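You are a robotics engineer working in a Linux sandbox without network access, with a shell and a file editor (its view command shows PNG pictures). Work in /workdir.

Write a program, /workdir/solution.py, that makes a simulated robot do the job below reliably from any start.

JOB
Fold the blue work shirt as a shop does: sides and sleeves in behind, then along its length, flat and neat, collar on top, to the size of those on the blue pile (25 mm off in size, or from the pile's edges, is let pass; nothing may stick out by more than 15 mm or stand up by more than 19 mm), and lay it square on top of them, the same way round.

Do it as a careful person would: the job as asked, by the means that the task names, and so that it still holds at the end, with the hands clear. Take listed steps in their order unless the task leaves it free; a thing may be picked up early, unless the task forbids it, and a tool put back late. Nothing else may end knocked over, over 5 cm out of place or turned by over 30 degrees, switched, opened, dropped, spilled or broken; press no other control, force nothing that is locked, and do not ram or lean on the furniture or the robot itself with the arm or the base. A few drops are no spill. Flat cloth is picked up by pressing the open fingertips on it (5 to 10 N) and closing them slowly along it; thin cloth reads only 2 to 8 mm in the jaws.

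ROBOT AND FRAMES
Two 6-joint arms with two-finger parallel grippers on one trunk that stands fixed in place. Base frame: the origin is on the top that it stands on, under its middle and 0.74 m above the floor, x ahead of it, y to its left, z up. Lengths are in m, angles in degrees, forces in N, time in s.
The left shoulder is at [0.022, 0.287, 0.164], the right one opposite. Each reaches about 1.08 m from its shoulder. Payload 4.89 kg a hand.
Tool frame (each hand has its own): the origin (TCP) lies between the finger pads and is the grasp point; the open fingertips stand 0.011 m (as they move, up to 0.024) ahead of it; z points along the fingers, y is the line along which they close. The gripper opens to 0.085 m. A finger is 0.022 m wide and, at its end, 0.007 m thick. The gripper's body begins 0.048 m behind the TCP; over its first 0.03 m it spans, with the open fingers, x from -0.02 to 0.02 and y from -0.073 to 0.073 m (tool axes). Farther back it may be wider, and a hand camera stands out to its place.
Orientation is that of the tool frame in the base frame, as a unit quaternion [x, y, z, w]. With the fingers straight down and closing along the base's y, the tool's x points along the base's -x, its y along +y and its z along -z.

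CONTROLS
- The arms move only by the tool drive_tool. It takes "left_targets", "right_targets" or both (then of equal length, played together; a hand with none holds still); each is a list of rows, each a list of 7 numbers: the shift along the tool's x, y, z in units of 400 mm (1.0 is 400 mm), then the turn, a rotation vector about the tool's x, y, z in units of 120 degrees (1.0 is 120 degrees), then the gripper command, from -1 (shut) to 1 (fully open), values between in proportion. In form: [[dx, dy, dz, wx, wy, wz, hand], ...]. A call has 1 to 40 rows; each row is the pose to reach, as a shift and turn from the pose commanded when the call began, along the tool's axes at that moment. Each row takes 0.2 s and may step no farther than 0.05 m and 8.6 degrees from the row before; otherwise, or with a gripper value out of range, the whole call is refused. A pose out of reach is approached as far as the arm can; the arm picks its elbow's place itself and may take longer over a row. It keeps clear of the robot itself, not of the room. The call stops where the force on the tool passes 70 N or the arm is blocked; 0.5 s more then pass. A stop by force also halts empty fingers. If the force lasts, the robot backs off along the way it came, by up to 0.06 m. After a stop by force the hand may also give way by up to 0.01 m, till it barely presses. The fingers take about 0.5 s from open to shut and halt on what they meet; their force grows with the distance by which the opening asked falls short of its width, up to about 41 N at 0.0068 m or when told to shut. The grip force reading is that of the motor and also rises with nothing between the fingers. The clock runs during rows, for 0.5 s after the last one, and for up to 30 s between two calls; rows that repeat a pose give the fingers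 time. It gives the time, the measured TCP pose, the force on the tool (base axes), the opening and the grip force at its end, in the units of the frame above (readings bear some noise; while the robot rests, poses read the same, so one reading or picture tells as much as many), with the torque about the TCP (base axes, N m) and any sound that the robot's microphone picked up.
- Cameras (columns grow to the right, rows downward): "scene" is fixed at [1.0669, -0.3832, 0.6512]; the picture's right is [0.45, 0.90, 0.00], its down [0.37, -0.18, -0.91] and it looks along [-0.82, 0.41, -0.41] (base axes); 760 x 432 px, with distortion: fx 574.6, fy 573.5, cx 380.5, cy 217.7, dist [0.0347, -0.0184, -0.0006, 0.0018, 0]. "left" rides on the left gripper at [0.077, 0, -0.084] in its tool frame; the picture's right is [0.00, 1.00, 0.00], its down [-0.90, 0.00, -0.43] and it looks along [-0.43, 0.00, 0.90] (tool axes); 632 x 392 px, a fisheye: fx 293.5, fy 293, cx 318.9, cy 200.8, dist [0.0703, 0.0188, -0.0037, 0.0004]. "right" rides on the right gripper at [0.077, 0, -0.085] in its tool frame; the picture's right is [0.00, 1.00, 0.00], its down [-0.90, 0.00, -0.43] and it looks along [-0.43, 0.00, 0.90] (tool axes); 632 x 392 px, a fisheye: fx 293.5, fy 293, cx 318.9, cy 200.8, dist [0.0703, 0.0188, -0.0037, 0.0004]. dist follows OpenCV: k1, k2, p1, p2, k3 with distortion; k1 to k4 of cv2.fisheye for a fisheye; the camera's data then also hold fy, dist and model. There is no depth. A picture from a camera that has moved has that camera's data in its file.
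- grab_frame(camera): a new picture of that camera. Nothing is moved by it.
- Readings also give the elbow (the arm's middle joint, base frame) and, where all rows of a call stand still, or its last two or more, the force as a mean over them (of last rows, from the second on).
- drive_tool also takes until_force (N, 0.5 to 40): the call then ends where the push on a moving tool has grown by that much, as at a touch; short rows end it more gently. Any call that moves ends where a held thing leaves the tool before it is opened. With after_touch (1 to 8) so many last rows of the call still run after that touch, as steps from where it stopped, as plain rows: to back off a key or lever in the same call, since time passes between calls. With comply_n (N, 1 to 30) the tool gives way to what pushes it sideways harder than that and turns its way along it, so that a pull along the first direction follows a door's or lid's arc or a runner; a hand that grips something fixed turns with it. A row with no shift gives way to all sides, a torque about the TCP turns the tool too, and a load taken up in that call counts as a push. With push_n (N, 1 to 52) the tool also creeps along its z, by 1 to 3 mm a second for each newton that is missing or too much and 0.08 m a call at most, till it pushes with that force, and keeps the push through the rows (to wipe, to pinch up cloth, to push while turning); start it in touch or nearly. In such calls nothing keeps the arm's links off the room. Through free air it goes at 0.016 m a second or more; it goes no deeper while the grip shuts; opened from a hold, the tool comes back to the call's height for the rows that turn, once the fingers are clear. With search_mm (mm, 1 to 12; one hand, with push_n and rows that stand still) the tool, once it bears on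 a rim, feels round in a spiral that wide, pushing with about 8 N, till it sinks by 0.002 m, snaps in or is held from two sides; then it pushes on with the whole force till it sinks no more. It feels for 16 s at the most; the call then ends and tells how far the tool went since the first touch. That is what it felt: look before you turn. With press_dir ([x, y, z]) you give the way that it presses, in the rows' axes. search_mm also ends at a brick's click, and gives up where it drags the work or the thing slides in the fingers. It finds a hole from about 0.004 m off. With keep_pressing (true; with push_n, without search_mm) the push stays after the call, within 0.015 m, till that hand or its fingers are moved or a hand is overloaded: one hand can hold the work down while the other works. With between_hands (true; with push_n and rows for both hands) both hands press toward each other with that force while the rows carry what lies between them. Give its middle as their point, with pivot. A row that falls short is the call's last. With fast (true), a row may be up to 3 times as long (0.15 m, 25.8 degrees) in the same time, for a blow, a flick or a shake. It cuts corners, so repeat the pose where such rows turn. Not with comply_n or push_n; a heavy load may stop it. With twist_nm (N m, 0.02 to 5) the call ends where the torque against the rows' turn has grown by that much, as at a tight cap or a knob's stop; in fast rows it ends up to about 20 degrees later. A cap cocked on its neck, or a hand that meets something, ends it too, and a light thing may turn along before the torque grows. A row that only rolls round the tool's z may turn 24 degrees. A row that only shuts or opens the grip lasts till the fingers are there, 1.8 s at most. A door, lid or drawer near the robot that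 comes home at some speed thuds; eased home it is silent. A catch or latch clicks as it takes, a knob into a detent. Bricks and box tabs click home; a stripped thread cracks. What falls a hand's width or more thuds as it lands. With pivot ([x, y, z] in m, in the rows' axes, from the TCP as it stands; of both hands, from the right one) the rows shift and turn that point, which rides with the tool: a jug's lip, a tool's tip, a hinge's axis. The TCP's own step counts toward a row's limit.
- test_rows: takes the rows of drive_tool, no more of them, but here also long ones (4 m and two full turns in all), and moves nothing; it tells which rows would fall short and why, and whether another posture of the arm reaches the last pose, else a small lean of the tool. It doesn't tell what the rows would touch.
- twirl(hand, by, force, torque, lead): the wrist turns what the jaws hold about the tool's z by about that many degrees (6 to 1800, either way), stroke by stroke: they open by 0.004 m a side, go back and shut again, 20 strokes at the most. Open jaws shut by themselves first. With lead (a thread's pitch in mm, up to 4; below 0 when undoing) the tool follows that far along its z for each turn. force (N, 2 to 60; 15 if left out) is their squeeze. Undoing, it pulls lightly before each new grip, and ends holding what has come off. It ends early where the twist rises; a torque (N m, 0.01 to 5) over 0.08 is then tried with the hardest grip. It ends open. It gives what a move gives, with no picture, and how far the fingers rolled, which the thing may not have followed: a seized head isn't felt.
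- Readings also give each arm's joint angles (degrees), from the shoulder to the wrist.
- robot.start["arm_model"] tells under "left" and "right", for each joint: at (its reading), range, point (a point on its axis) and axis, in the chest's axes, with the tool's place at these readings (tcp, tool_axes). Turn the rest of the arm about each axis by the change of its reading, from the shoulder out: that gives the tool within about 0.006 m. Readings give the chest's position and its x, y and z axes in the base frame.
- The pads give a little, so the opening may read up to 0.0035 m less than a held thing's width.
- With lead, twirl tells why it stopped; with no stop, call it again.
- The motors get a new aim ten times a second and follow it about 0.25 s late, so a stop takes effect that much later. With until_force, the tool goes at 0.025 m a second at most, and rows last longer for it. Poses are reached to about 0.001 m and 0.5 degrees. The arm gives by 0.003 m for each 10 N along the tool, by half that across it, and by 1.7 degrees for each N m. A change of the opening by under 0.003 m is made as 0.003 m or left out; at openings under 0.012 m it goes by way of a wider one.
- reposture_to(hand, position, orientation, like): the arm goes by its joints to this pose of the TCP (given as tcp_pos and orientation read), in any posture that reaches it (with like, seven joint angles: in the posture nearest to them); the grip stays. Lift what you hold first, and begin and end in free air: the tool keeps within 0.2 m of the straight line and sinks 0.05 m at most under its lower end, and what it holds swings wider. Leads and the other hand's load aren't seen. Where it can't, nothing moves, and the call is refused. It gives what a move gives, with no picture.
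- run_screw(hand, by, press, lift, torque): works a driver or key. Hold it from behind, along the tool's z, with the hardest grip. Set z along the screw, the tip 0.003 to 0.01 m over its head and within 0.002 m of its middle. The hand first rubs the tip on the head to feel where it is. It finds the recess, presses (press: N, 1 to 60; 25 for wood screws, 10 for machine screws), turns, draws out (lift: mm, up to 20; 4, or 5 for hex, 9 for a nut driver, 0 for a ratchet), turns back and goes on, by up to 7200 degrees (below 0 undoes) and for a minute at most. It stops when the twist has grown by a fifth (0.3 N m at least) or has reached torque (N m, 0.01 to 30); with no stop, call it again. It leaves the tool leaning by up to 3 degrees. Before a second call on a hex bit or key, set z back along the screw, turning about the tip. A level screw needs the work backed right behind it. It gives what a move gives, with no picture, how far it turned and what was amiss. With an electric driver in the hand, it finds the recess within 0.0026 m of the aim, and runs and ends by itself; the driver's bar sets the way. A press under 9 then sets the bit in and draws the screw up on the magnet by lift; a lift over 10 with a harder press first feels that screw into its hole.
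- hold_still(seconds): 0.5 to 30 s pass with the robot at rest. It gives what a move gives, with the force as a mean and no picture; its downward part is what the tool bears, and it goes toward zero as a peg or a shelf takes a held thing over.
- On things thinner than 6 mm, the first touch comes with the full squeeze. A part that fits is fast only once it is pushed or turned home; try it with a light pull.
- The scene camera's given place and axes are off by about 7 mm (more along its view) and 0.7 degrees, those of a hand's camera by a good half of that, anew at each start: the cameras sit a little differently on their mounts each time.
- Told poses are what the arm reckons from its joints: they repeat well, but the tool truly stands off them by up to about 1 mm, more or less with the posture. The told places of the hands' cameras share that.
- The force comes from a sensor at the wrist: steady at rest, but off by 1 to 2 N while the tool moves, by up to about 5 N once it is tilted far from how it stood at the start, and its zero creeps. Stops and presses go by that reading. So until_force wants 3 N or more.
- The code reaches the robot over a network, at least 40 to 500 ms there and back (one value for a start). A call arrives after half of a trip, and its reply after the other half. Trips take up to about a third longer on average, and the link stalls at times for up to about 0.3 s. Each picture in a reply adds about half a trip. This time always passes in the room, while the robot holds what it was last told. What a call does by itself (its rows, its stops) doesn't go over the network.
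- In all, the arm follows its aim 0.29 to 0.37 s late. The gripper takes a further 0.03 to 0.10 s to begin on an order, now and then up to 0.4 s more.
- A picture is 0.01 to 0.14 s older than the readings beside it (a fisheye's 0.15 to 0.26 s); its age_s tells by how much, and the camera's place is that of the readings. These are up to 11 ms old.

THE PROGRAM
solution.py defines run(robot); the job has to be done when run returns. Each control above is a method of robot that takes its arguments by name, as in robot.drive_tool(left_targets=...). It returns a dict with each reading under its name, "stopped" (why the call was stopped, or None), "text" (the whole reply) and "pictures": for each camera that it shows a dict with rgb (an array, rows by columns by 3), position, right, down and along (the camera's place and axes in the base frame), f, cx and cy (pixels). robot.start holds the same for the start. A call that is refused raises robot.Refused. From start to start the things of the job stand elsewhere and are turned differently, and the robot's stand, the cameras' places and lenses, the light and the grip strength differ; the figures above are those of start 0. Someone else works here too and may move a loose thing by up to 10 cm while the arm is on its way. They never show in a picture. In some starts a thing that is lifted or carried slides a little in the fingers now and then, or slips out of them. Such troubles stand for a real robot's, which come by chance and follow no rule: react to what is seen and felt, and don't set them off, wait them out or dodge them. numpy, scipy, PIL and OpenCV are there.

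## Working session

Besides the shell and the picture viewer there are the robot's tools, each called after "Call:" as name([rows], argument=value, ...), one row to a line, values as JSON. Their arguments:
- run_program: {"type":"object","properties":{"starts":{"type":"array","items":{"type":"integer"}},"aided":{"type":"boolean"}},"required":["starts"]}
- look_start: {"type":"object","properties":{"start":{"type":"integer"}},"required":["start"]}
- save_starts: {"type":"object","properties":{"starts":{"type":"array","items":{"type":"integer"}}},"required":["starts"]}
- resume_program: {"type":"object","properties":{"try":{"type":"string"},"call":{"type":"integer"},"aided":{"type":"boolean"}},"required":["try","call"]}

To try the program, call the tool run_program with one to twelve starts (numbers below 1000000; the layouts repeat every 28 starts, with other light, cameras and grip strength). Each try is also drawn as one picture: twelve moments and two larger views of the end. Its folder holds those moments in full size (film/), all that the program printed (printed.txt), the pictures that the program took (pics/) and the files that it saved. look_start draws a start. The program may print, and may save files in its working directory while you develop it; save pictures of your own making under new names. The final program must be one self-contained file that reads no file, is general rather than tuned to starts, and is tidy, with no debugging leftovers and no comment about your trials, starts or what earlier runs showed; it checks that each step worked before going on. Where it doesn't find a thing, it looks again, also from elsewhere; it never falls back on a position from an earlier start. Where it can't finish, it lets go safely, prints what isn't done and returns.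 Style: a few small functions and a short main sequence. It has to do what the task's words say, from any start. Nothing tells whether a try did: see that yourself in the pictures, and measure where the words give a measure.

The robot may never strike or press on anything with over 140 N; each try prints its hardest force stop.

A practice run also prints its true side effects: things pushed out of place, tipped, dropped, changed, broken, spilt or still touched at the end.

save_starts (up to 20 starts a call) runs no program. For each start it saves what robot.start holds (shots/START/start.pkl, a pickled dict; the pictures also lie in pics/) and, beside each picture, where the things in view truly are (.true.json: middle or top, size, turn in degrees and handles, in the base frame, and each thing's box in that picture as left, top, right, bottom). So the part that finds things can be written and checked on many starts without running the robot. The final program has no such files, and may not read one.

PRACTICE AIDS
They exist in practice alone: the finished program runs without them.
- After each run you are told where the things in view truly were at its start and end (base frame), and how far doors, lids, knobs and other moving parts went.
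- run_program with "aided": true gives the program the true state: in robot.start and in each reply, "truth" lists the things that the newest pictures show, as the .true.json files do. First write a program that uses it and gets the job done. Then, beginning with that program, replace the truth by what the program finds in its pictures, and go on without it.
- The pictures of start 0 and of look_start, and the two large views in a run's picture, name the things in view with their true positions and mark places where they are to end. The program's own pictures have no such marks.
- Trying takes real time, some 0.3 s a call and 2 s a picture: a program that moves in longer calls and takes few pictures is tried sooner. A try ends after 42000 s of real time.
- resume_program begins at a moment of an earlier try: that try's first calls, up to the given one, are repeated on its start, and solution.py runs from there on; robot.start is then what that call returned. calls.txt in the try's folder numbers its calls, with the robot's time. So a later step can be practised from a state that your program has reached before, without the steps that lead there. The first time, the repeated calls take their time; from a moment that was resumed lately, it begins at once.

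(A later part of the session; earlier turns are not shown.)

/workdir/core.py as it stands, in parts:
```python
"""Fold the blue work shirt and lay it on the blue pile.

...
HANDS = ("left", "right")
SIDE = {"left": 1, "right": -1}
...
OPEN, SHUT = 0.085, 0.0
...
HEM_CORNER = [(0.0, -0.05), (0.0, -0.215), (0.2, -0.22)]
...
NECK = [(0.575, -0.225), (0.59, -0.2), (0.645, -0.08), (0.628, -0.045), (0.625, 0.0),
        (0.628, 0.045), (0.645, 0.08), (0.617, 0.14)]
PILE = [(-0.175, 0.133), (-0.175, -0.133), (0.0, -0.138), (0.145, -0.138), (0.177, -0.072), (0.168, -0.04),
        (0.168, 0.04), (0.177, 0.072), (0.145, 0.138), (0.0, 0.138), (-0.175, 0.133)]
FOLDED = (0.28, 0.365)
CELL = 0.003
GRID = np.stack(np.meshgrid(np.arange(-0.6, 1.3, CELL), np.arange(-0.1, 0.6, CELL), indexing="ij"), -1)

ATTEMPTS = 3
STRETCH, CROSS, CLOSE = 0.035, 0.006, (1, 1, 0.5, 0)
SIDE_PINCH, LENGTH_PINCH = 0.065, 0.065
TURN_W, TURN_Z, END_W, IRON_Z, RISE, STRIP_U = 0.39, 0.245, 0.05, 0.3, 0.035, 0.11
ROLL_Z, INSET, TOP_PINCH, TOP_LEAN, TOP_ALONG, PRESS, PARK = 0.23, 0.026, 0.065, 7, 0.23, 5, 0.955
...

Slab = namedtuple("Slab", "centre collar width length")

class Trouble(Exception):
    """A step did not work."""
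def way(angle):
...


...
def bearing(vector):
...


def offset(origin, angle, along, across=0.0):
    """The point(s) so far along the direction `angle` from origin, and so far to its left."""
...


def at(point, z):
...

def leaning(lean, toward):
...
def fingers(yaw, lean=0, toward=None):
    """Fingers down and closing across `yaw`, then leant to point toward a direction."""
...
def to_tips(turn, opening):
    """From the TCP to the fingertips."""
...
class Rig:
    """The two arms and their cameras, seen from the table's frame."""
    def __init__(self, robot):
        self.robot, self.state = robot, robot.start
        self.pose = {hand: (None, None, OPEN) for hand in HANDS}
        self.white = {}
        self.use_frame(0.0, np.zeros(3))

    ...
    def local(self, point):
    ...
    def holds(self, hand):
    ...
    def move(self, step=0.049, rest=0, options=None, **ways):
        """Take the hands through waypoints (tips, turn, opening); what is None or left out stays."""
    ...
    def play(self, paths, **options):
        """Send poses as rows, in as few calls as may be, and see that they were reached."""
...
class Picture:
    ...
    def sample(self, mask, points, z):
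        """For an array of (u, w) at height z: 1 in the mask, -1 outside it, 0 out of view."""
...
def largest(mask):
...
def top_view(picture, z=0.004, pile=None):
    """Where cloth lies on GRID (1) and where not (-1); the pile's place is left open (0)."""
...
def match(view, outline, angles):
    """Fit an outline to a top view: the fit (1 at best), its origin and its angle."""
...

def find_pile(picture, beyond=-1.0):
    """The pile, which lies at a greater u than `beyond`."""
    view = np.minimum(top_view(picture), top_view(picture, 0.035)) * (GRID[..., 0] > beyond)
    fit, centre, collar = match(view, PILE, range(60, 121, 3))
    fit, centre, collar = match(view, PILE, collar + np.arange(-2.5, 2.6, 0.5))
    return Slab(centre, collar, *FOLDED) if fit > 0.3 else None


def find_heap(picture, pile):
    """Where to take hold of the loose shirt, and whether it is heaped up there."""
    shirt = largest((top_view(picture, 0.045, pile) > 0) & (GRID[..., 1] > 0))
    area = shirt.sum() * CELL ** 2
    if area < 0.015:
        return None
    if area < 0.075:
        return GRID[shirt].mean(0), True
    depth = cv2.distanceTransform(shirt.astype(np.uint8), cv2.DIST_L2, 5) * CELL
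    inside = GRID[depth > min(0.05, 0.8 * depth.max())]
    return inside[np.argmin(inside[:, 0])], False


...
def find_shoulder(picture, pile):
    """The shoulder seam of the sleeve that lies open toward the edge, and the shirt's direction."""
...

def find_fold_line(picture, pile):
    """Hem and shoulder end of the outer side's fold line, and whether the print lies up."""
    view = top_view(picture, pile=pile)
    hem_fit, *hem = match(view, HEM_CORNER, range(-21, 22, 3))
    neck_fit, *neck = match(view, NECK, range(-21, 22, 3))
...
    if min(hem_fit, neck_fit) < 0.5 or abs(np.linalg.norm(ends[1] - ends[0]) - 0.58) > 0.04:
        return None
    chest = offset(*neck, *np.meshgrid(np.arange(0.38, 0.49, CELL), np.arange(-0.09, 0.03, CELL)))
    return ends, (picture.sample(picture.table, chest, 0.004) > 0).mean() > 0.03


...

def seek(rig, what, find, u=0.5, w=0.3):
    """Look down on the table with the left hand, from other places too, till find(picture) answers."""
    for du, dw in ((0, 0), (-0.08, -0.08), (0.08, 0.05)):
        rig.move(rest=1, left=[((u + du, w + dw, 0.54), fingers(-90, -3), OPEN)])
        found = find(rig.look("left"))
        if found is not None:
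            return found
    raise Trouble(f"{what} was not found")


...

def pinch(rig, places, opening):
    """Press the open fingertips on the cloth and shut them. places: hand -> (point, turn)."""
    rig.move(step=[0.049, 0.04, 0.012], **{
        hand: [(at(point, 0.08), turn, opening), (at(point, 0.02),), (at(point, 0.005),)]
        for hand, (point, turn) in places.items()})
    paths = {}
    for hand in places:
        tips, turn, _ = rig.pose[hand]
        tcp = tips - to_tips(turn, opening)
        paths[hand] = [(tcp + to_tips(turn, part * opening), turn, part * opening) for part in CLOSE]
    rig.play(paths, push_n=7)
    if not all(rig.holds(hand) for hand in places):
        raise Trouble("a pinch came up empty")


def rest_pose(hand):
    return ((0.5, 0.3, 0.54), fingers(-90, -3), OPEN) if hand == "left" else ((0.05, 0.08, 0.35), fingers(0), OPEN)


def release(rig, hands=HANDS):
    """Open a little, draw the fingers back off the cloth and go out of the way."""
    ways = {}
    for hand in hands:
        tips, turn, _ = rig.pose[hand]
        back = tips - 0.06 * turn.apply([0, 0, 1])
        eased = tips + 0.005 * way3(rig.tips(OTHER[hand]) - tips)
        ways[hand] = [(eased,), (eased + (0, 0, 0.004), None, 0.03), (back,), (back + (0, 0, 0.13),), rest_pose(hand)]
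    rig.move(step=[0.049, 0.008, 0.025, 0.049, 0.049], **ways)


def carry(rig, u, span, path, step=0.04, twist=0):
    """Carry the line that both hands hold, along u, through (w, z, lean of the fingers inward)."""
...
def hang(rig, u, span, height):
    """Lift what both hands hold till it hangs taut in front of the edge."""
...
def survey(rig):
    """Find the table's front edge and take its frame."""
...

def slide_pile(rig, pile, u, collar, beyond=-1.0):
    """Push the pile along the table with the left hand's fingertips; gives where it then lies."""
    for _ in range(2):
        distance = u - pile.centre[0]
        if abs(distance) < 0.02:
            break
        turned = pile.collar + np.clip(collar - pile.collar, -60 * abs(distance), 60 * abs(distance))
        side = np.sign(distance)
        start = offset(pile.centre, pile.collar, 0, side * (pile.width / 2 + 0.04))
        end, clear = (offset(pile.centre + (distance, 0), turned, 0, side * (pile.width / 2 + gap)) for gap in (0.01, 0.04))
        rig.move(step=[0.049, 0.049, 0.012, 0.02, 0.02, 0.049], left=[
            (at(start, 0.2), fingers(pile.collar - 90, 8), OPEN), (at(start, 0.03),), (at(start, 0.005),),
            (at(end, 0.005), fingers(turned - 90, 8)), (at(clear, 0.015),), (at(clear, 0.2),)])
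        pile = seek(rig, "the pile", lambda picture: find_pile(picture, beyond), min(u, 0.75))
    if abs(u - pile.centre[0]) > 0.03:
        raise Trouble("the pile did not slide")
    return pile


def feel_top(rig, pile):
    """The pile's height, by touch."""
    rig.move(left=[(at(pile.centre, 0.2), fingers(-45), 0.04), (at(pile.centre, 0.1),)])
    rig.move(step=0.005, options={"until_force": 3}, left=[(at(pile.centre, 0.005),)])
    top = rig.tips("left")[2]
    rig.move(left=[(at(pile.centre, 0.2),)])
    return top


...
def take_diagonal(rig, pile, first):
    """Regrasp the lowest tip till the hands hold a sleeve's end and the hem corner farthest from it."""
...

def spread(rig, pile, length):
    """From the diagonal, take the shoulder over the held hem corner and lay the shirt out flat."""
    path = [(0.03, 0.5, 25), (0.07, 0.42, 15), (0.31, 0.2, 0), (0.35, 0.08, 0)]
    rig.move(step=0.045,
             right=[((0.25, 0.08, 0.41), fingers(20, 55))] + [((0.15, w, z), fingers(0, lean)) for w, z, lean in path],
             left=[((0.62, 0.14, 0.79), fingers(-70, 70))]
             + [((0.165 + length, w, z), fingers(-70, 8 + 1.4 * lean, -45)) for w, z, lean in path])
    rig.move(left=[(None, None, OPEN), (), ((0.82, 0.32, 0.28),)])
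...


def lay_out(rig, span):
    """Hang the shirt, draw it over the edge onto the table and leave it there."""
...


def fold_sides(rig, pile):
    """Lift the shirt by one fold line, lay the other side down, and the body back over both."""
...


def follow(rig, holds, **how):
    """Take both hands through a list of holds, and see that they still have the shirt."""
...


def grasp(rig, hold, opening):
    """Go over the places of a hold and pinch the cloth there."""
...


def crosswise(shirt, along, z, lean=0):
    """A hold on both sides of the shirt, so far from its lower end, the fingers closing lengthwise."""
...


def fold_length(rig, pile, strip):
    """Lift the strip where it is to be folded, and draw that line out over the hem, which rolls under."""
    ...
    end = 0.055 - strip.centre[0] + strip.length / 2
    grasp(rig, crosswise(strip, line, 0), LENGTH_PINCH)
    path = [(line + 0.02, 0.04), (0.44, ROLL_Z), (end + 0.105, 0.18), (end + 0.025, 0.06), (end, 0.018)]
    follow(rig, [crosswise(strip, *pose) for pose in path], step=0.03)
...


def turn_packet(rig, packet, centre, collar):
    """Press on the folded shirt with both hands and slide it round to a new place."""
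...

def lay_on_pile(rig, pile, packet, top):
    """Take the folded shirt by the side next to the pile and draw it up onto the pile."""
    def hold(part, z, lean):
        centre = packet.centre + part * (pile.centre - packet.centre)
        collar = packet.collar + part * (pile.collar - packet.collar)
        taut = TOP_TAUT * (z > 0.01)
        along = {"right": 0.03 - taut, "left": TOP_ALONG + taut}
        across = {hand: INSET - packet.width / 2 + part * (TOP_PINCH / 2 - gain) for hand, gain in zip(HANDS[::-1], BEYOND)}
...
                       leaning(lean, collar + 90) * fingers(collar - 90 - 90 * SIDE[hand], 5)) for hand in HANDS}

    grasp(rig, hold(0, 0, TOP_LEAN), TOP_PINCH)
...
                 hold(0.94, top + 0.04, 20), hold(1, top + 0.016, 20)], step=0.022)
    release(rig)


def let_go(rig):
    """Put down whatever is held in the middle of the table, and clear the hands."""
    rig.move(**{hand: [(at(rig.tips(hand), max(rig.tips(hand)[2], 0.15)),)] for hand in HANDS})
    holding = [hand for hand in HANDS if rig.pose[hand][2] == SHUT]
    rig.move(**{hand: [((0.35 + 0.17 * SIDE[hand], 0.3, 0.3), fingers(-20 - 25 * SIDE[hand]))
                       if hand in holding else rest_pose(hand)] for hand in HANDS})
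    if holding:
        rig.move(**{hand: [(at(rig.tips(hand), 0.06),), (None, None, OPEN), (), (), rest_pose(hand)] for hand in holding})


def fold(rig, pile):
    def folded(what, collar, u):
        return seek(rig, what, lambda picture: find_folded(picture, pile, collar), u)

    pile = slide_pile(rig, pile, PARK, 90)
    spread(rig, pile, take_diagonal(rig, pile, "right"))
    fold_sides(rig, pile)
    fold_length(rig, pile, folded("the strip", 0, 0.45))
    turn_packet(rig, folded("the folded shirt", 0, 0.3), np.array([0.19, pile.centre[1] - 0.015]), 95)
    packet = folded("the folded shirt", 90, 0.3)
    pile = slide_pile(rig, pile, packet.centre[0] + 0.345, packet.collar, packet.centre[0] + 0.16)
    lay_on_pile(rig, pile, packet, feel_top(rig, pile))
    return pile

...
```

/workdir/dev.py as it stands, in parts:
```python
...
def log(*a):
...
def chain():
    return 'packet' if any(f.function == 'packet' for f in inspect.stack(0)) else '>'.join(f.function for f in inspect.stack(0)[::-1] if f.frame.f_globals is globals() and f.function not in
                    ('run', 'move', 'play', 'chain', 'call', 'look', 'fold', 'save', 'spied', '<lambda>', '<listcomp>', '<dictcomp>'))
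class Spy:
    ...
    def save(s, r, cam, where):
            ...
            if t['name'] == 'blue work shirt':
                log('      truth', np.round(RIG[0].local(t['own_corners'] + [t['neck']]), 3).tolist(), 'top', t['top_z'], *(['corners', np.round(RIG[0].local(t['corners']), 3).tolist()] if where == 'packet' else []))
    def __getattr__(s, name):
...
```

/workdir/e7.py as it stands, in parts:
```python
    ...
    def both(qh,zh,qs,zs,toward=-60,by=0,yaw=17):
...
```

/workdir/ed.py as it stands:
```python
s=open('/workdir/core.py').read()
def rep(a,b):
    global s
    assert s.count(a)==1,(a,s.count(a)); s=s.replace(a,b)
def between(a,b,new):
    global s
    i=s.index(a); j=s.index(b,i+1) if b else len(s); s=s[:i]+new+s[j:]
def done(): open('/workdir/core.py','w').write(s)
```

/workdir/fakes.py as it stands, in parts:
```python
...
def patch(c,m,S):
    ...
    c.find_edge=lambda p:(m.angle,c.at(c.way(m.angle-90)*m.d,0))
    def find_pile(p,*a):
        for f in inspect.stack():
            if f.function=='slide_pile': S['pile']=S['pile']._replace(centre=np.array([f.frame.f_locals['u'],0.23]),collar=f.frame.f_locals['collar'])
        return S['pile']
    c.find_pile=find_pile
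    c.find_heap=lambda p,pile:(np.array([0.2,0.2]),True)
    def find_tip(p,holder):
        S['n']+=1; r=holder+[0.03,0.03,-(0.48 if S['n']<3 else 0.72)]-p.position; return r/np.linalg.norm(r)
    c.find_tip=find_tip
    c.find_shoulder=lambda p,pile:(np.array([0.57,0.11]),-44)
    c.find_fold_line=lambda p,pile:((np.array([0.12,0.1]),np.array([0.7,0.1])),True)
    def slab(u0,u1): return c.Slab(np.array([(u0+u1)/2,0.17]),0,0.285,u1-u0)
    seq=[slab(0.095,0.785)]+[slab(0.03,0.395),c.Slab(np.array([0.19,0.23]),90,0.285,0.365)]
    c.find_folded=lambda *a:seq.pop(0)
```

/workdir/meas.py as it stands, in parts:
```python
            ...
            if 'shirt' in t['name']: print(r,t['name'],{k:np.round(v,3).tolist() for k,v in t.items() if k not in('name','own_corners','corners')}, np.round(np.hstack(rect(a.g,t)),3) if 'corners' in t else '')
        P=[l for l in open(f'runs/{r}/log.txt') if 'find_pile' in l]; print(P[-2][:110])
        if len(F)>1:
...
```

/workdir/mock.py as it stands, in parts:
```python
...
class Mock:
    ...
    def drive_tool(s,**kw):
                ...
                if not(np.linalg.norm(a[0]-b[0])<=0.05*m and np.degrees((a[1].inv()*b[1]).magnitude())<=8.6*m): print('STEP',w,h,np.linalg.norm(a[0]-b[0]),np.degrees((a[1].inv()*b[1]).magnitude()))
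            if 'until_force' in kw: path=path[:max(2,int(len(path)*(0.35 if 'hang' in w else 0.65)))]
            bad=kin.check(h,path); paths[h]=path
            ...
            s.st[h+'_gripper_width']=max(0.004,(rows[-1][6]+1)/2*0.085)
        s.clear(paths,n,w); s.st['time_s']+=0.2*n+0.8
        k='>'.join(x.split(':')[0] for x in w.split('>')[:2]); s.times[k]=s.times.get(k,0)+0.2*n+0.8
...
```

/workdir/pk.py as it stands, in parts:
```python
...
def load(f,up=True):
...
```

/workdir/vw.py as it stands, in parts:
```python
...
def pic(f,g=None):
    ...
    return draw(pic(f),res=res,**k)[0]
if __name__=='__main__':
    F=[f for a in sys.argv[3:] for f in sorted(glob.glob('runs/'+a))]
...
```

```bash
cd /workdir && cat > s1.py <<'E'
from vw import *
import re
def parked(f):
    for l in [l for l in open(os.path.dirname(f)+'/log.txt') if 'find_pile' in l]:
        m=[float(x) for x in re.findall(r'\d+\.\d*',l.replace('float64',''))]
        if m and m[0]>0.9: return Slab(np.array(m[:2]),m[2],*FOLDED)
    return Slab(np.array([0.955,0.23]),90,*FOLDED)
if __name__=='__main__':
  for f in sorted(glob.glob('runs/01[89]*/*fold_sides_left.pkl')+glob.glob('runs/020*/*fold_sides_left.pkl')):
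    p=pic(f); view=top_view(p,pile=parked(f))
    hf,*hem=match(view,HEM_CORNER,range(-21,22,3)); nf,*neck=match(view,NECK,range(-21,22,3))
    c=offset(*hem,0,-0.215)-neck[0]
    T=[t for t in p.truth if t['name']=='blue work shirt'][0]; o=p.g.local(T['own_corners'])[:,:2]
    e=np.linalg.norm(o[:2]-offset(*hem,0,-0.215),axis=1).min()
    print(f[5:21],'hem %.2f %3d neck %.2f %3d  corner in neck frame %.3f %.3f  err %.3f'%(hf,hem[1],nf,neck[1],c@way(neck[1]),c@way(neck[1]+90),e), 'w %.3f'%offset(*hem,0,-0.215)[1])
E
python s1.py
```

```text
018_start113/037 hem 0.87   3 neck 0.41   0  corner in neck frame -0.012 -0.188  err 0.016 w 0.026
018_start114/036 hem 0.82   0 neck 0.45   3  corner in neck frame 0.005 -0.159  err 0.004 w 0.033
018_start115/037 hem 0.87  -3 neck 0.36   3  corner in neck frame 0.007 -0.125  err 0.014 w 0.042
018_start116/036 hem 0.85  -6 neck 0.45   0  corner in neck frame 0.004 -0.160  err 0.016 w 0.058
018_start119/036 hem 0.83  -6 neck 0.42   0  corner in neck frame -0.023 -0.163  err 0.020 w 0.061
018_start123/036 hem 0.83  -3 neck 0.40   0  corner in neck frame 0.004 -0.151  err 0.018 w 0.069
019_start140/037 hem 0.85  -3 neck 0.68   3  corner in neck frame -0.027 -0.199  err 0.012 w 0.036
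019_start146/036 hem 0.86  -3 neck 0.67   3  corner in neck frame -0.032 -0.193  err 0.010 w 0.051
019_start148/036 hem 0.85  -6 neck 0.70   0  corner in neck frame -0.029 -0.205  err 0.013 w 0.076
019_start149/036 hem 0.85  -9 neck 0.81   0  corner in neck frame -0.031 -0.180  err 0.022 w 0.083
019_start150/037 hem 0.86  -3 neck 0.71   3  corner in neck frame -0.038 -0.189  err 0.016 w 0.057
019_start153/036 hem 0.84   3 neck 0.74   3  corner in neck frame -0.028 -0.218  err 0.019 w 0.014
020_start168/037 hem 0.83   0 neck 0.71   6  corner in neck frame -0.038 -0.195  err 0.027 w 0.027
020_start169/037 hem 0.83  -3 neck 0.67   6  corner in neck frame -0.036 -0.177  err 0.014 w 0.036
020_start174/036 hem 0.56  -9 neck 0.69   0  corner in neck frame 0.032 -0.192  err 0.113 w 0.101
020_start174/038 hem 0.56  -9 neck 0.70   3  corner in neck frame 0.030 -0.167  err 0.114 w 0.098
020_start174/040 hem 0.56  -9 neck 0.67   0  corner in neck frame 0.029 -0.195  err 0.111 w 0.104
020_start176/036 hem 0.55   3 neck 0.73   3  corner in neck frame 0.356 -0.286  err 0.405 w -0.007
020_start176/038 hem 0.54   0 neck 0.74   0  corner in neck frame 0.369 -0.290  err 0.405 w -0.006
020_start176/040 hem 0.53 -21 neck 0.71   3  corner in neck frame -0.029 -0.127  err 0.051 w 0.132
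020_start178/037 hem 0.87  -9 neck 0.77   0  corner in neck frame -0.034 -0.186  err 0.011 w 0.089
020_start179/046 hem 0.52  -6 neck 0.72   0  corner in neck frame 0.139 -0.202  err 0.159 w 0.058
020_start179/048 hem 0.51   0 neck 0.76   0  corner in neck frame 0.369 -0.266  err 0.370 w -0.003
020_start179/050 hem 0.53   0 neck 0.71   0  corner in neck frame 0.369 -0.269  err 0.371 w -0.000
```

```bash
cd /workdir && cat kin.py t10.py | head -120; python - <<'E'
import pickle
s=pickle.load(open('/workdir/shots/5/start.pkl','rb'))
for h in ('left','right'):
    m=s['arm_model'][h]
    print(h,[(j['at'],j['range']) for j in (m['joints'] if 'joints' in m else m) if isinstance(j,dict)])
E
```

```text
import numpy as np
from scipy.spatial.transform import Rotation as Rot
LIM=np.array([[-170,170],[-95,112],[2,164],[-66,273],[-170,170],[-175,175]])
def ik(hand,p,R,flip=False):
    """joint angles (6) and link points; None when out of reach"""
    m=np.array([1,-1,1.]) if hand=='left' else np.ones(3)
    M=R.as_matrix(); z=M[:,2]*m; x=M[:,0]*m
    B=np.array([0.06,-0.42,0.164]); W=np.asarray(p)*m-0.242*z-B
    d=np.hypot(W[0],W[1])
    if d<0.135: return None
    q1=np.arctan2(W[1],W[0])-np.arcsin(0.134/d)
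    f=np.array([np.cos(q1),np.sin(q1),0]); l=np.array([-f[1],f[0],0]); up=np.array([0,0,1.])
    k=np.cross(z,l); n=np.linalg.norm(k); k=k/n*(-1 if flip else 1)
    q5=np.arctan2(n*(-1 if flip else 1),z@l)
    W1=W-0.1*k; r,h=W1@f,W1[2]
    c=(r*r+h*h-0.425**2-0.392**2)/(2*0.425*0.392)
    if abs(c)>1: return None
    q3=np.arccos(c); q2=np.arctan2(r,h)-np.arctan2(0.392*np.sin(q3),0.425+0.392*c)
    q4=q2+q3+np.pi/2-np.arctan2(k@f,k[2]); q4=(q4+np.radians(76))%(2*np.pi)-np.radians(76)
    q6=np.arctan2(np.cross(-k,x)@z,-k@x)
    E=0.425*(np.sin(q2)*f+np.cos(q2)*up)
    pts=np.array([0.138*l,E+0.138*l,E+0.007*l,W1-0.127*l,W1,W,W+0.1*z,W+0.2*z,W+0.242*z,W+0.158*z+0.077*x])+B
    return np.degrees([q1,q2,q3,q4,q5,q6]),pts*m
def check(hand,path):
    out=[];prev=None
    for i,(p,R,*_) in enumerate(path):
        s=ik(hand,p,R)
        if s is None: out.append((i,'reach'));continue
        q=s[0]
        if ((q<LIM[:,0]+3)|(q>LIM[:,1]-3)).any() or q[4]<12: out.append((i,'limit',np.round(q)))
        if prev is not None and np.abs(q-prev).max()>30: out.append((i,'jump',np.round(q-prev)))
        prev=q
    return out
def balls(hand,p,R):
    s=ik(hand,p,R)
    if s is None: return None
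    P=s[1]; out=[]
    for i,j,r,n in[(0,1,0.055,10),(2,3,0.045,10),(3,4,0.05,4),(4,5,0.05,4),(5,6,0.045,4),(6,7,0.04,3)]:
        out+=[[*(P[i]+t*(P[j]-P[i])),r] for t in np.linspace(0,1,n)]
    out[-1][3]=0.025
    y=R.apply([0,1,0]); z=R.apply([0,0,1])
    out+=[[*P[9],0.025],[*(p-0.06*z+0.045*y),0.02],[*(p-0.06*z-0.045*y),0.02]]
    return np.array(out)
NAMES=['shoulder','ujoint','upper','elbow','fore','w1','w2','w3','eef','grip','cam','fingers']
def caps(hand,p,R):
    s=ik(hand,p,R)
    if s is None: return None
    P=s[1]; n=lambda v:v/np.linalg.norm(v)
    B=np.array([0.06,0.42*(1 if hand=='left' else -1),0.164]); l=n(P[0]-B); a=n(P[1]-P[0]); f=n(P[3]-P[2]); k=n(P[5]-P[4]); z=R.apply([0,0,1]); y=R.apply([0,1,0])
    S=[(B-[0,0,0.1],B+[0,0,0.02],.06),(P[0]-.1*l,P[0]+.02*l,.06),(P[0],P[0]+.4*a,.05),(P[2]+.02*l,P[2]+.14*l,.055),(P[2]+.01*f,P[2]+.39*f,.038),
       (P[3]-.02*l,P[3]+.12*l,.04),(P[4]-.01*k,P[4]+.11*k,.04),(P[5]-.02*z,P[5]+.06*z,.04),(P[5]+.06*z,P[5]+.1*z,.04),(P[6],P[6]+.06*z,.04),(P[9],P[9],.025),(p-0.05*z+0.04*y,p-0.05*z-0.04*y,0.02)]
    return np.array([[[*(u+t*(v-u)),r] for t in np.linspace(0,1,14)] for u,v,r in S])
def gaps(a,b):
    return (np.linalg.norm(a[:,None,:,None,:3]-b[None,:,None,:,:3],axis=4)-a[:,None,:,None,3]-b[None,:,None,:,3]).min((2,3))
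if __name__=='__main__':
    from lib import down
    Q=Rot.from_quat
    print(ik('right',[0.4502,-0.019,0.7498],Q([0,0.866,0,0.5]))[0],'48.1, 2.8, 55.4, 107.3, 130.2, 29.1')
    print(ik('left',[0.4498,0.5,0.35],Q([0.578,0.58,-0.406,0.406]))[0],'-54.0, 6.7, 92.4, 33.3, 56.3, -166.0')
    print(ik('left',[0.5429,0.1414,0.3293],Q([0,1,0,0]))[0],'16.1, 6.7, 85.5, 92.2, 90.0, 16.1')
    for h,s in(('right',-1),('left',1)):
      for xy in [(0.4,0),(0.35,0.15*s),(0.45,0.1*s),(0.6,-0.15)]:
        yaw=np.degrees(np.arctan2(xy[1]-0.42*s,xy[0]-.06))
        print(h,xy,[(t,round(max([z for z in np.arange(0,1.4,0.01) if ik(h,(*xy,z),down(yaw,t)) is not None]+[0]),2)) for t in(0,45,70,90,110,130)])
import numpy as np,kin,itertools
from vt import *
TH=np.full((12,12),0.04); N=kin.NAMES
for a,b,v in(('w2','w1',0.018),('w1','w2',0.018),('w2','w2',0.02),('w1','w1',0.02),('elbow','grip',0.047),('fore','w2',0.025)): TH[N.index(a),N.index(b)]=v
G={d:mkrig(45,d) for d in(0.39,0.445,0.495)}
def clr(centre,collar,z,lean,splay,half=0.12,ds=G):
    out=9;why=None;extra=0
    for d in ds:
        g=G[d];C=[]
        for hand,apart in zip(HANDS,splay):
            tips=at(offset(np.array(centre),collar,0,-SIDE[hand]*half),z); t0=leaning(lean,collar)*fingers(collar-90,-SIDE[hand]*apart)
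            t=g.within_reach(hand,tips,t0); extra=max(extra,np.degrees((t*t0.inv()).magnitude()))
            p=g.into.inv().apply(tips-to_tips(t,0))+g.origin; R=g.into.inv()*t
            if kin.check(hand,[(p,R)]): return -1,('ik',hand,d),extra
            C.append(kin.caps(hand,p,R))
        M=kin.gaps(*C)-TH; i,j=np.unravel_index(M.argmin(),M.shape)
        if M.min()<out: out=M.min();why=(N[i],N[j],d)
    return round(float(out),3),why,round(extra)
def best(centre,collar,z,half=0.12,leans=(-15,0,15,25),need=0.005):
    R=[]
    for lean in leans:
        for sl in(-5,0,5,10,15,20):
            for sr in(0,5,10,15,20,25,30,35):
                R.append((lean**2*.5+sl**2+sr**2,lean,sl,sr))
    R.sort(); out=[]
    for _,lean,sl,sr in R:
        c=clr(centre,collar,z,lean,(sl,sr),half)
        if c[0]>need: out.append((lean,sl,sr,*c))
        if len(out)>=2: break
    return out
if __name__=='__main__':
    for u in(0.305,0.35):
      for z,col in((0,0),(0.05,0),(0.1,0),(0.2,0),(0.3,0),(0.38,0),(0.1,15),(0.2,15),(0.2,30),(0.3,30),(0.38,45)):
        print(u,z,col,best((u,0.18),col,z))
left []
right []
```

```bash
cd /workdir && cat > e.py <<'E'
from ed import *
rep("HALF, BEYOND, TOP_TAUT, TOP_LIFT = 0.13, (0.022, 0.012), 0.004, 0.06","HALF, BEYOND, TOP_TAUT, TOP_LIFT = 0.13, (0.02, 0.033), 0.004, 0.06\nROLL_U, ROLL_MID, THIN = 0.5, (0.3, 0.22, 0.1, 0.08), 0.008")
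rep("ROLL_Z, INSET, TOP_PINCH, TOP_LEAN, TOP_ALONG, PRESS, PARK = 0.23, 0.026, 0.065, 7, 0.23,","ROLL_Z, INSET, TOP_PINCH, TOP_LEAN, TOP_ALONG, PRESS, PARK = 0.26, 0.026, 0.068, 7, 0.23,")
rep('''Slab = namedtuple("Slab", "centre collar width length")''','''Slab = namedtuple("Slab", "centre collar width length ragged", defaults=[0])''')
rep("        self.white = {}\n","        self.white, self.pile = {}, None\n")
between("def find_pile","def find_heap",'''def find_pile(picture, beyond):
    """The pile, which lies at a greater u than `beyond`."""
    view = np.minimum(top_view(picture), top_view(picture, 0.035)) * (GRID[..., 0] > beyond)
    fit, centre, collar = match(view, PILE, range(60, 121, 3))
    fit, centre, collar = match(view, PILE, collar + np.arange(-2.5, 2.6, 0.5))
    return Slab(centre, collar, *FOLDED) if fit > 0.3 else None


''')
between("def find_fold_line","def seek",'''def find_flat(picture, pile):
    """Two places along the outer side of the spread shirt, and whether it can be folded between them.

    It can if the print lies up and the hem's corner open; else the places are those to turn it over by.
    """
    view = top_view(picture, pile=pile)
    neck_fit, *neck = match(view, NECK, range(-21, 22, 3))
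    hem_fit, *hem = match(view, HEM_CORNER, range(-21, 22, 3))
    if neck_fit < 0.5:
        return None
    ends = offset(*hem, 0.022, -HALF), offset(*neck, 0.585, -HALF)
    chest = offset(*neck, *np.meshgrid(np.arange(0.38, 0.49, CELL), np.arange(-0.09, 0.03, CELL)))
    print_up = (picture.sample(picture.table, chest, 0.004) > 0).mean() > 0.03
    if print_up and hem_fit > 0.7 and abs(np.linalg.norm(ends[1] - ends[0]) - 0.585) < 0.04:
        return ends, True
    points = GRID[largest(view > 0) & (GRID[..., 1] > 0.01)]
    outward = points @ way(neck[1] - 135)
    corner = points[outward > outward.max() - 0.008].mean(0)
    ends = offset(corner, neck[1], 0.022, 0.025), offset(*neck, 0.57, -0.19)
    return (ends, False) if 0.45 < np.linalg.norm(ends[1] - ends[0]) < 0.65 else None


def find_folded(picture, pile, collar, z=0.012):
    """The shirt with its sides folded in, its collar toward about the direction given."""
    points = GRID[largest(top_view(picture, z, pile) > 0)]
    if len(points) * CELL ** 2 < 0.05:
        return None
    for refine in (True, True, False):
        along, across = points @ way(collar), points @ way(collar + 90)
        stations = np.arange(along.min() + 0.04, along.max() - 0.08, 0.01)
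        sides = np.array([np.percentile(across[abs(along - station) < 0.005], [0, 100]) for station in stations])
        collar += refine * bearing((1, np.polyfit(stations, sides.mean(1), 1)[0]))
    right, left = np.median(sides, 0)
    near = np.median([along[abs(across - line) < 0.005].min() for line in np.linspace(right + 0.03, left - 0.03, 9)])
    neck = np.percentile(across[along > along.max() - 0.022], [0, 100]).mean()
    ragged = max(across.max() - left, right - across.min(), near - along.min(), abs(neck - (right + left) / 2) / 2)
    centre = offset(0, collar, (near + along.max()) / 2, (right + left) / 2)
    return Slab(centre, collar, left - right, along.max() - near, ragged)


def find_overhang(picture, pile):
    """How far cloth stands out beyond the pile's edges."""
    view = top_view(picture, 0.05) * (np.linalg.norm(GRID - pile.centre, axis=2) < 0.35)
    points = GRID[largest(view > 0)] - pile.centre
    if len(points) * CELL ** 2 < 0.05:
        return None
    return max(abs(points @ way(pile.collar)).max() - pile.length / 2,
               abs(points @ way(pile.collar + 90)).max() - pile.width / 2)


''')
between("def pinch","def rest_pose",'''def pinch(rig, places, opening, base=0.0):
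    """Press the open fingertips on the cloth and shut them. places: hand -> (point, turn)."""
    rig.move(step=[0.049, 0.049, 0.04, 0.012], **{
        hand: [(at(point, base + 0.14), turn, opening)] + [(at(point, base + z),) for z in (0.08, 0.02, 0.005)]
        for hand, (point, turn) in places.items()})
    paths = {}
    for hand in places:
        tips, turn, _ = rig.pose[hand]
        tcp = tips - to_tips(turn, opening)
        paths[hand] = [(tcp + to_tips(turn, part * opening), turn, part * opening) for part in CLOSE]
    rig.play(paths, push_n=7)
    if not all(rig.holds(hand) for hand in places):
        raise Trouble("a pinch came up empty")


''')
between("def slide_pile","def feel_top",'''def seek_pile(rig, *expected):
    """Look for the pile about the given places along the table."""
    rig.pile = seek(rig, "the pile", lambda picture: find_pile(picture, min(expected) - 0.25), min(expected[0], 0.75))
    return rig.pile


def slide_pile(rig, centre, collar):
    """Push the pile along the table with the left hand's fingertips; gives where it then lies."""
    pile = seek_pile(rig, rig.pile.centre[0])
    for _ in range(4):
        du, dw = centre - pile.centre
        if abs(du) < 0.02:
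            return pile
        turned = pile.collar + np.clip(collar - pile.collar, -60 * abs(du), 60 * abs(du))
        goal = pile.centre + (du, np.clip(dw, -0.15 * abs(du), 0.15 * abs(du)))
        start = offset(pile.centre, pile.collar, 0, np.sign(du) * (pile.width / 2 + 0.04))
        end, clear = (offset(goal, turned, 0, np.sign(du) * (pile.width / 2 + gap)) for gap in (0.01, 0.04))
        rig.move(left=[(at(start, 0.2), fingers(pile.collar - 90, 8), OPEN), (at(start, 0.05),)])
        rig.move(step=0.005, options={"until_force": 8}, left=[(at(start, 0.005),)])
        if rig.tips("left")[2] < 0.012:
            rig.move(step=0.02, left=[(at(end, 0.005), fingers(turned - 90, 8)), (at(clear, 0.015),)])
        rig.move(left=[(at(rig.tips("left"), 0.2),)])
        pile = seek_pile(rig, goal[0], pile.centre[0]) if du > 0 else seek_pile(rig, goal[0])
    raise Trouble("the pile did not slide")


''')
between("def spread","def lay_out",'''def lay_diagonal(rig, length):
    """Draw the shirt onto the table by its diagonal; the left hand lets go."""
    path = [(0.03, 0.5, 25), (0.07, 0.42, 15), (0.31, 0.2, 0), (0.35, 0.08, 0)]
    rig.move(step=0.045,
             right=[((0.25, 0.08, 0.41), fingers(20, 55))] + [((0.15, w, z), fingers(0, lean)) for w, z, lean in path],
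             left=[((0.62, 0.14, 0.79), fingers(-70, 70))]
             + [((0.165 + length, w, z), fingers(-70, 8 + 1.4 * lean, -45)) for w, z, lean in path])
    rig.move(left=[(None, None, OPEN), (), ((0.82, 0.32, 0.28),)])


def spread(rig, pile):
    """Lay the shirt out flat, held by a hem corner and the shoulder over it."""
    for first in ("right", "left", "left"):
        lay_diagonal(rig, take_diagonal(rig, pile, first))
        try:
            shoulder, angle = seek(rig, "the shoulder", lambda picture: find_shoulder(picture, pile))
        except Trouble:  # the right hand has the sleeve and not the hem: the left is to take that end
            rig.move(right=[(None, None, OPEN), (), (rig.tips("right") + (0, 0, 0.1),), rest_pose("right")])
            continue
        pinch(rig, {"left": (shoulder, fingers(angle))}, 0.05)
        return lay_out(rig, 0.58)
    raise Trouble("the shirt could not be spread")


''')
between("def fold_sides","def follow",'''def take_fold_line(rig, pile):
    """Turn the shirt over till it lies open and print up, and pinch its outer fold line; gives the line's length."""
    for _ in range(5):
        ends, ready = seek(rig, "the flat shirt", lambda picture: find_flat(picture, pile))
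        turn, span = fingers(bearing(ends[1] - ends[0])), np.linalg.norm(ends[1] - ends[0])
        pinch(rig, {"right": (ends[0], turn), "left": (ends[1], turn)}, SIDE_PINCH if ready else 0.05)
        if ready:
            return span
        lay_out(rig, span + 0.02)
    raise Trouble("the shirt would not lie flat")


def fold_sides(rig, span):
    """Lift the shirt by the fold line held, lay the other side down, and the body back over both."""
    span += STRETCH
    hang(rig, STRIP_U, span, 0.5)
    carry(rig, STRIP_U, span, [(-0.04, IRON_Z, 0), (0.2, (IRON_Z + TURN_Z) / 2, 30), (TURN_W, TURN_Z, 48)])
    carry(rig, STRIP_U, span, [(TURN_W - 0.03, 0.2 + RISE, 48), (TURN_W - 0.12, 0.19 + RISE, 45),
                               (END_W + 0.04, 0.035, 35), (END_W, 0.014, 35)], 0.03)
    release(rig)


''')
between("def grasp","def crosswise","")
rep("grasp(rig, crosswise(strip, line, 0), LENGTH_PINCH)","pinch(rig, crosswise(strip, line, 0), LENGTH_PINCH)")
rep("path = [(line + 0.02, 0.04), (0.44, ROLL_Z), (end + 0.105, 0.18), (end + 0.025, 0.06), (end, 0.018)]",
"a, b, c, d = ROLL_MID\n    path = [(line + 0.02, 0.04), (ROLL_U, ROLL_Z), (end + a, b), (end + c, d), (end + 0.025, 0.035), (end, 0.018)]")
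between("def lay_on_pile",None,'''def lay_on_pile(rig, pile, packet, top):
    """Take the folded shirt by the side next to the pile and draw it up onto the pile."""
    def hold(part, z, lean):
        centre = packet.centre + part * (pile.centre - packet.centre)
        collar = packet.collar + part * (pile.collar - packet.collar)
        taut = TOP_TAUT * (z > 0.01)
        along = {"right": 0.03 - taut, "left": far + taut}
        across = {hand: INSET - packet.width / 2 + part * (TOP_PINCH / 2 - gain) for hand, gain in zip(HANDS[::-1], BEYOND)}
        return {hand: (at(offset(centre, collar, along[hand] - packet.length / 2, across[hand]), z),
                       leaning(lean, collar + 90) * fingers(collar - 90 - 90 * SIDE[hand], 5)) for hand in HANDS}

    far = TOP_ALONG
    pinch(rig, hold(0, 0, TOP_LEAN), TOP_PINCH)
    if rig.state["left_gripper_width"] < THIN:  # the layer beneath ends short of this place
        far -= 0.04
        rig.move(step=[0.008, 0.03], left=[(rig.tips("left") + (0, 0, 0.006), None, 0.04), (at(rig.tips("left"), 0.1),)])
        pinch(rig, {"left": hold(0, 0, TOP_LEAN)["left"]}, TOP_PINCH)
    follow(rig, [hold(0.02, 0.04, TOP_LEAN), hold(0.15, top + TOP_LIFT, 20), hold(0.8, top + TOP_LIFT, 20),
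                 hold(0.94, top + 0.04, 20), hold(1, top + 0.016, 20)], step=0.022)
    release(rig)


def pat_flat(rig, pile, top):
    """Press down the shirt's two long rims."""
    for across, stations in ((-0.115, (-0.135, -0.035, 0.065)), (0.115, (0.065, -0.035, -0.135))):
        spots = [offset(pile.centre, pile.collar, along, across) for along in stations]
        rig.move(left=[(at(spots[0], top + 0.1), fingers(pile.collar - 90), 0.05)])
        rig.move(step=[0.049, 0.025, 0.049, 0.049] * len(spots),
                 left=[(at(spot, top + z),) for spot in spots for z in (0.06, 0.012, 0.012, 0.06)])


def let_go(rig):
    """Put down whatever is held, away from the pile, and clear the hands."""
    keeper = next((hand for hand in HANDS[::-1] if rig.holds(hand)), None)
    for hand in sorted(HANDS, key=lambda hand: hand == keeper):
        tips = rig.tips(hand)
        way_out = [(tips + (0, 0, 0.01), None, OPEN), (), (at(tips, max(tips[2], 0.2)),)]
        if hand == keeper:
            way_out = [(at(tips, max(tips[2], 0.2)),), ((0.22, 0.27, 0.5), fingers(-30 - 30 * SIDE[hand])),
                       ((0.22, 0.27, 0.08),), (None, None, OPEN), (), ((0.22, 0.27, 0.25),)]
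        rig.move(**{hand: way_out + [rest_pose(hand)]})


def seek_folded(rig, pile, collar, length):
    """Look at the shirt after a fold, and see that it came out neat and to size."""
    shirt = seek(rig, "the folded shirt", lambda picture: find_folded(picture, pile, collar), 0.05 + 0.62 * length)
    if CHECK and (shirt.ragged > 0.018 or abs(shirt.width - pile.width) > 0.028 or abs(shirt.length - length) > 0.03):
        raise Trouble("a fold came out untidy")
    return shirt


def fold(rig, last):
    """One go at the whole job, from a shirt that lies anyhow. Unless it is the last, a poor result is undone."""
    pile = slide_pile(rig, np.array([PARK, rig.pile.centre[1]]), 90)
    spread(rig, pile)
    fold_sides(rig, take_fold_line(rig, pile))
    fold_length(rig, pile, seek_folded(rig, pile, 0, 0.675))
    turn_packet(rig, seek_folded(rig, pile, 0, pile.length), np.array([0.19, pile.centre[1] - 0.005]), 96)
    packet = seek_folded(rig, pile, 90, pile.length)
    pile = slide_pile(rig, packet.centre + (0.345, 0), packet.collar)
    top = feel_top(rig, pile)
    lay_on_pile(rig, pile, packet, top)
    pat_flat(rig, pile, top)
    overhang = seek(rig, "the pile", lambda picture: find_overhang(picture, pile), pile.centre[0], pile.centre[1])
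    if CHECK and overhang > 0.025:
        if not last:
            pinch(rig, {"right": (pile.centre - (0.08, 0), fingers(0))}, 0.05, top)
        raise Trouble("the shirt does not lie square on the pile")


def run(robot):
    rig = Rig(robot)
    try:
        survey(rig)
        home = seek_pile(rig, 0.6, 0.45)
        for attempt in range(1, ATTEMPTS + 1):
            try:
                fold(rig, attempt == ATTEMPTS)
                break
            except Trouble as why:
                print("Not done:" if attempt == ATTEMPTS else "Starting afresh:", why)
                let_go(rig)
        slide_pile(rig, home.centre, home.collar)
    except Trouble as why:
        print("Not done:", why)
''')
rep("ATTEMPTS = 3\n","ATTEMPTS, CHECK = 3, True\n")
done()
s=open('fakes.py').read()
s=s[:s.index("    def find_pile")]+'''    def find_pile(p,*a):
        for f in inspect.stack():
            if f.function=='slide_pile' and 'goal' in f.frame.f_locals: S['pile']=S['pile']._replace(centre=f.frame.f_locals['goal'],collar=f.frame.f_locals['turned'])
        return S['pile']
    c.find_pile=find_pile
    c.find_heap=lambda p,pile:(np.array([0.2,0.2]),True) if S['n']==0 else (np.array([0.25,0.33]),False)
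    def find_tip(p,holder):
        S['n']+=1; r=holder+[0.03,0.03,-(0.48 if S['n']<3 else 0.72)]-p.position; return r/np.linalg.norm(r)
    c.find_tip=find_tip
    sh=[None]*3*getattr(c,'NOSH',0)
    c.find_shoulder=lambda p,pile:sh.pop() if sh else (np.array([0.57,0.11]),-44)
    fl=[((np.array([0.14,0.06]),np.array([0.7,0.06])),False)]*getattr(c,'FLIPS',0)
    c.find_flat=lambda p,pile:fl.pop() if fl else ((np.array([0.12,0.1]),np.array([0.7,0.1])),True)
    def slab(u0,u1): return c.Slab(np.array([(u0+u1)/2,0.17]),0,0.285,u1-u0)
    def find_folded(p,pile,collar):
        L=[f.frame.f_locals['length'] for f in inspect.stack(0) if f.function=='seek_folded'][0]
        return slab(0.095,0.785) if L>0.5 else slab(0.03,0.395) if collar==0 else c.Slab(np.array([0.19,0.23]),90,0.285,0.365)
    c.find_folded=find_folded
    oh=[0.04]*getattr(c,'OVER',0)
    c.find_overhang=lambda *a:oh.pop() if oh else 0.005
'''
open('fakes.py','w').write(s)
s=open('mock.py').read()
s=s.replace("(0.35 if 'hang' in w else 0.65)","(1 if 'slide' in w else 0.65)").replace("inspect.stack()","inspect.stack(0)")
s=s.replace("        s.clear(paths,n,w);","        if s.n>=getattr(core,'FROM',0) and s.n<=getattr(core,'TO',999): s.clear(paths,n,w)\n        s.st['stopped']='fault' if s.n==getattr(core,'FAULT',0) else None\n        if s.st['stopped']: print('   fault at',w)\n       ")
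open('mock.py','w').write(s)
E
python e.py; python mock.py 6 11;  K="NOSH=1,FLIPS=1,OVER=1" python mock.py 6 11
```

```text
NEAR fold:718>spread:591>lay_out:598>carry:424 {'pole right': (0.015, 21)} of 22
NEAR fold:718>spread:591>lay_out:599>release:419 {'pole right': (0.018, 3)} of 21
NEAR fold:720>fold_length:645>follow:626 {'pole left': (0.014, 35)} of 36
NEAR fold:720>fold_length:646>release:419 {'pole left': (0.016, 1)} of 21
start 6 calls 74 time 234 {'survey': 4, 'seek_pile>seek': 2, 'fold>slide_pile': 38, 'fold>spread': 64, 'fold>take_fold_line': 7, 'fold>fold_sides': 18, 'fold>seek_folded': 5, 'fold>fold_length': 19, 'fold>turn_packet': 14, 'fold>feel_top': 8, 'fold>lay_on_pile': 23, 'fold>pat_flat': 14, 'fold>seek': 3, 'slide_pile>seek_pile': 5, 'slide_pile': 10}
start 11 calls 74 time 235 {'survey': 4, 'seek_pile>seek': 2, 'fold>slide_pile': 38, 'fold>spread': 64, 'fold>take_fold_line': 7, 'fold>fold_sides': 18, 'fold>seek_folded': 5, 'fold>fold_length': 19, 'fold>turn_packet': 14, 'fold>feel_top': 8, 'fold>lay_on_pile': 23, 'fold>pat_flat': 14, 'fold>seek': 3, 'slide_pile>seek_pile': 5, 'slide_pile': 10}
NEAR fold:718>spread:591>lay_out:598>carry:424 {'pole right': (0.015, 21)} of 22
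NEAR fold:718>spread:591>lay_out:599>release:419 {'pole right': (0.018, 3)} of 21
NEAR fold:719>take_fold_line:610>lay_out:598>carry:424 {'pole right': (0.015, 21)} of 22
NEAR fold:719>take_fold_line:610>lay_out:599>release:419 {'pole right': (0.018, 3)} of 21
NEAR fold:720>fold_length:645>follow:626 {'pole left': (0.014, 35)} of 36
NEAR fold:720>fold_length:646>release:419 {'pole left': (0.016, 1)} of 21
Starting afresh: the shirt does not lie square on the pile
NEAR let_go:704 {'arms fingers-w3': (0.014, 6)} of 33
NEAR fold:718>spread:591>lay_out:598>carry:424 {'pole right': (0.015, 21)} of 22
NEAR fold:718>spread:591>lay_out:599>release:419 {'pole right': (0.018, 3)} of 21
NEAR fold:720>fold_length:645>follow:626 {'pole left': (0.014, 35)} of 36
NEAR fold:720>fold_length:646>release:419 {'pole left': (0.016, 1)} of 21
start 6 calls 165 time 528 {'survey': 4, 'seek_pile>seek': 2, 'fold>slide_pile': 76, 'fold>spread': 171, 'fold>take_fold_line': 36, 'fold>fold_sides': 37, 'fold>seek_folded': 10, 'fold>fold_length': 38, 'fold>turn_packet': 29, 'fold>feel_top': 16, 'fold>lay_on_pile': 46, 'fold>pat_flat': 28, 'fold>seek': 6, 'fold>pinch': 6, 'let_go': 9, 'slide_pile>seek_pile': 5, 'slide_pile': 10}
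Starting afresh: the shirt does not lie square on the pile
NEAR let_go:704 {'arms fingers-w3': (0.014, 6)} of 33
start 11 calls 165 time 530 {'survey': 4, 'seek_pile>seek': 2, 'fold>slide_pile': 76, 'fold>spread': 172, 'fold>take_fold_line': 36, 'fold>fold_sides': 37, 'fold>seek_folded': 10, 'fold>fold_length': 38, 'fold>turn_packet': 29, 'fold>feel_top': 16, 'fold>lay_on_pile': 46, 'fold>pat_flat': 28, 'fold>seek': 6, 'fold>pinch': 6, 'let_go': 9, 'slide_pile>seek_pile': 5, 'slide_pile': 10}
```

```bash
cd /workdir && cat > e.py <<'E'
from ed import *
rep('''def release(rig''','''def aside(hand):
    return ((0.8, 0.25, 0.45), fingers(-70), OPEN) if hand == "left" else ((0.0, 0.02, 0.35), fingers(0), OPEN)


def release(rig''')
rep('''        rig.move(**{hand: way_out + [rest_pose(hand)]})''','''        rig.move(**{hand: way_out + [aside(hand)]})''')
rep('''        if not last:
''','''        if not last:
            rig.move(left=[aside("left")])
''')
done()
E
python e.py; cat > faults.py <<'E'
import sys,io,contextlib,importlib,core,mock,re
lose=sys.argv[2] if len(sys.argv)>2 else ''
for n in range(int(sys.argv[3]) if len(sys.argv)>3 else 8,72):
    importlib.reload(core); vars(core).update(FAULT=n,FROM=n+1,TO=n+4)
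    h0=core.Rig.holds
    core.Rig.holds=lambda s,h:h0(s,h) and not(h==lose and s.robot.n>=n and s.robot.n<=n+1)
    class Done(Exception): pass
    l0=core.let_go
    def lg(rig): l0(rig); core.seek_pile(rig,0.9); raise Done
    core.let_go=lg
    o=io.StringIO()
    with contextlib.redirect_stdout(o):
        try: mock.dry(int(sys.argv[1]))
        except Done: pass
    L=o.getvalue().split('\n'); B=[l for l in L if re.match('BAD|NEAR|STEP',l) and ('let_go' in l or 'seek_pile' in l)]
    if B: print(n,[l for l in L if 'fault at' in l][0][12:],*B,sep='\n     ')
E
time python faults.py 6 2>&1 | cut -c1-200
```

```text
27
     fold:722>spread:595>lay_out:602>carry:428
     NEAR let_go:708 {'pole right': (0.015, 1)} of 16
40
     fold:724>fold_length:649>follow:630
     NEAR let_go:708 {'pole left': (0.015, 2)} of 23
real	0m25.390s
user	0m25.136s
sys	0m0.149s
```

```bash
cd /workdir && python faults.py 6 right 2>&1 | cut -c1-200;  python faults.py 11 right 2>&1 | cut -c1-200; python - <<'E'
from s1 import *
for f in sorted(glob.glob('runs/019*/*fold_sides_left.pkl')+glob.glob('runs/020*/*fold_sides_left.pkl')):
    r=find_flat(pic(f),parked(f)); print(f[5:21],r and (np.round(r[0],3).tolist(),r[1]))
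for f in sorted(glob.glob('runs/019*15*/*folded_left.pkl')+glob.glob('runs/020*/*folded_left.pkl')):
    k=sorted(glob.glob(os.path.dirname(f)+'/*folded_left.pkl')).index(f)
    r=find_folded(pic(f),parked(f),90*(k==2)); print(f[5:21],np.round(r[2:],3))
for f in sorted(glob.glob('runs/019*15*/07[45]*packet_left.pkl')+glob.glob('runs/020*/*packet_left.pkl')):
    p=pic(f); t=[t for t in p.truth if t['name'].startswith('folded')][0]
    print(f[5:21],find_overhang(p,Slab(p.g.local(t['centre'])[:2],t['yaw']-p.g.angle+90,*FOLDED)))
E
```

```text
27
     fold:722>spread:595>lay_out:602>carry:428
     NEAR let_go:708 {'pole right': (0.01, 1)} of 16
40
     fold:724>fold_length:649>follow:630
     NEAR let_go:708 {'pole left': (0.014, 1)} of 17
019_start140/037 ([[0.137, 0.12], [0.718, 0.137]], True)
019_start146/036 ([[0.131, 0.135], [0.718, 0.146]], True)
019_start148/036 ([[0.127, 0.158], [0.71, 0.151]], True)
019_start149/036 ([[0.114, 0.163], [0.695, 0.133]], True)
019_start150/037 ([[0.125, 0.141], [0.718, 0.149]], True)
019_start153/036 ([[0.125, 0.1], [0.715, 0.134]], True)
020_start168/037 ([[0.129, 0.112], [0.72, 0.157]], True)
020_start169/037 ([[0.143, 0.12], [0.729, 0.148]], True)
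020_start174/036 ([[0.21, 0.137], [0.68, 0.103]], False)
020_start174/038 ([[0.213, 0.132], [0.685, 0.103]], False)
020_start174/040 ([[0.204, 0.142], [0.683, 0.109]], False)
020_start176/036 ([[0.138, 0.161], [0.7, 0.1]], False)
020_start176/038 ([[0.134, 0.161], [0.692, 0.094]], False)
020_start176/040 ([[0.142, 0.16], [0.7, 0.1]], False)
020_start178/037 ([[0.123, 0.169], [0.707, 0.145]], True)
020_start179/046 ([[0.17, 0.155], [0.683, 0.07]], False)
020_start179/048 ([[0.167, 0.159], [0.683, 0.073]], False)
020_start179/050 ([[0.164, 0.158], [0.686, 0.079]], False)
019_start150/046 [0.267 0.68  0.011]
019_start150/054 [0.294 0.372 0.004]
019_start150/060 [0.289 0.374 0.005]
019_start153/045 [0.282 0.672 0.013]
019_start153/053 [0.302 0.369 0.005]
019_start153/059 [0.308 0.376 0.009]
020_start168/046 [0.275 0.678 0.012]
020_start168/053 [0.293 0.371 0.009]
020_start168/059 [0.288 0.376 0.005]
020_start169/046 [0.271 0.678 0.008]
020_start169/053 [0.291 0.36  0.006]
020_start169/059 [0.287 0.367 0.009]
020_start176/049 [0.27  0.664 0.016]
020_start176/056 [0.297 0.356 0.014]
020_start176/062 [0.299 0.351 0.017]
020_start178/046 [0.277 0.679 0.01 ]
020_start178/053 [0.303 0.363 0.006]
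020_start178/059 [0.3   0.367 0.005]
019_start150/075 0.03501568350339124
019_start153/074 0.04492972425171421
020_start168/073 0.023240966814826625
020_start169/073 0.06352215116524074
020_start176/076 0.047668993005542226
020_start178/073 0.06863008985794375
```

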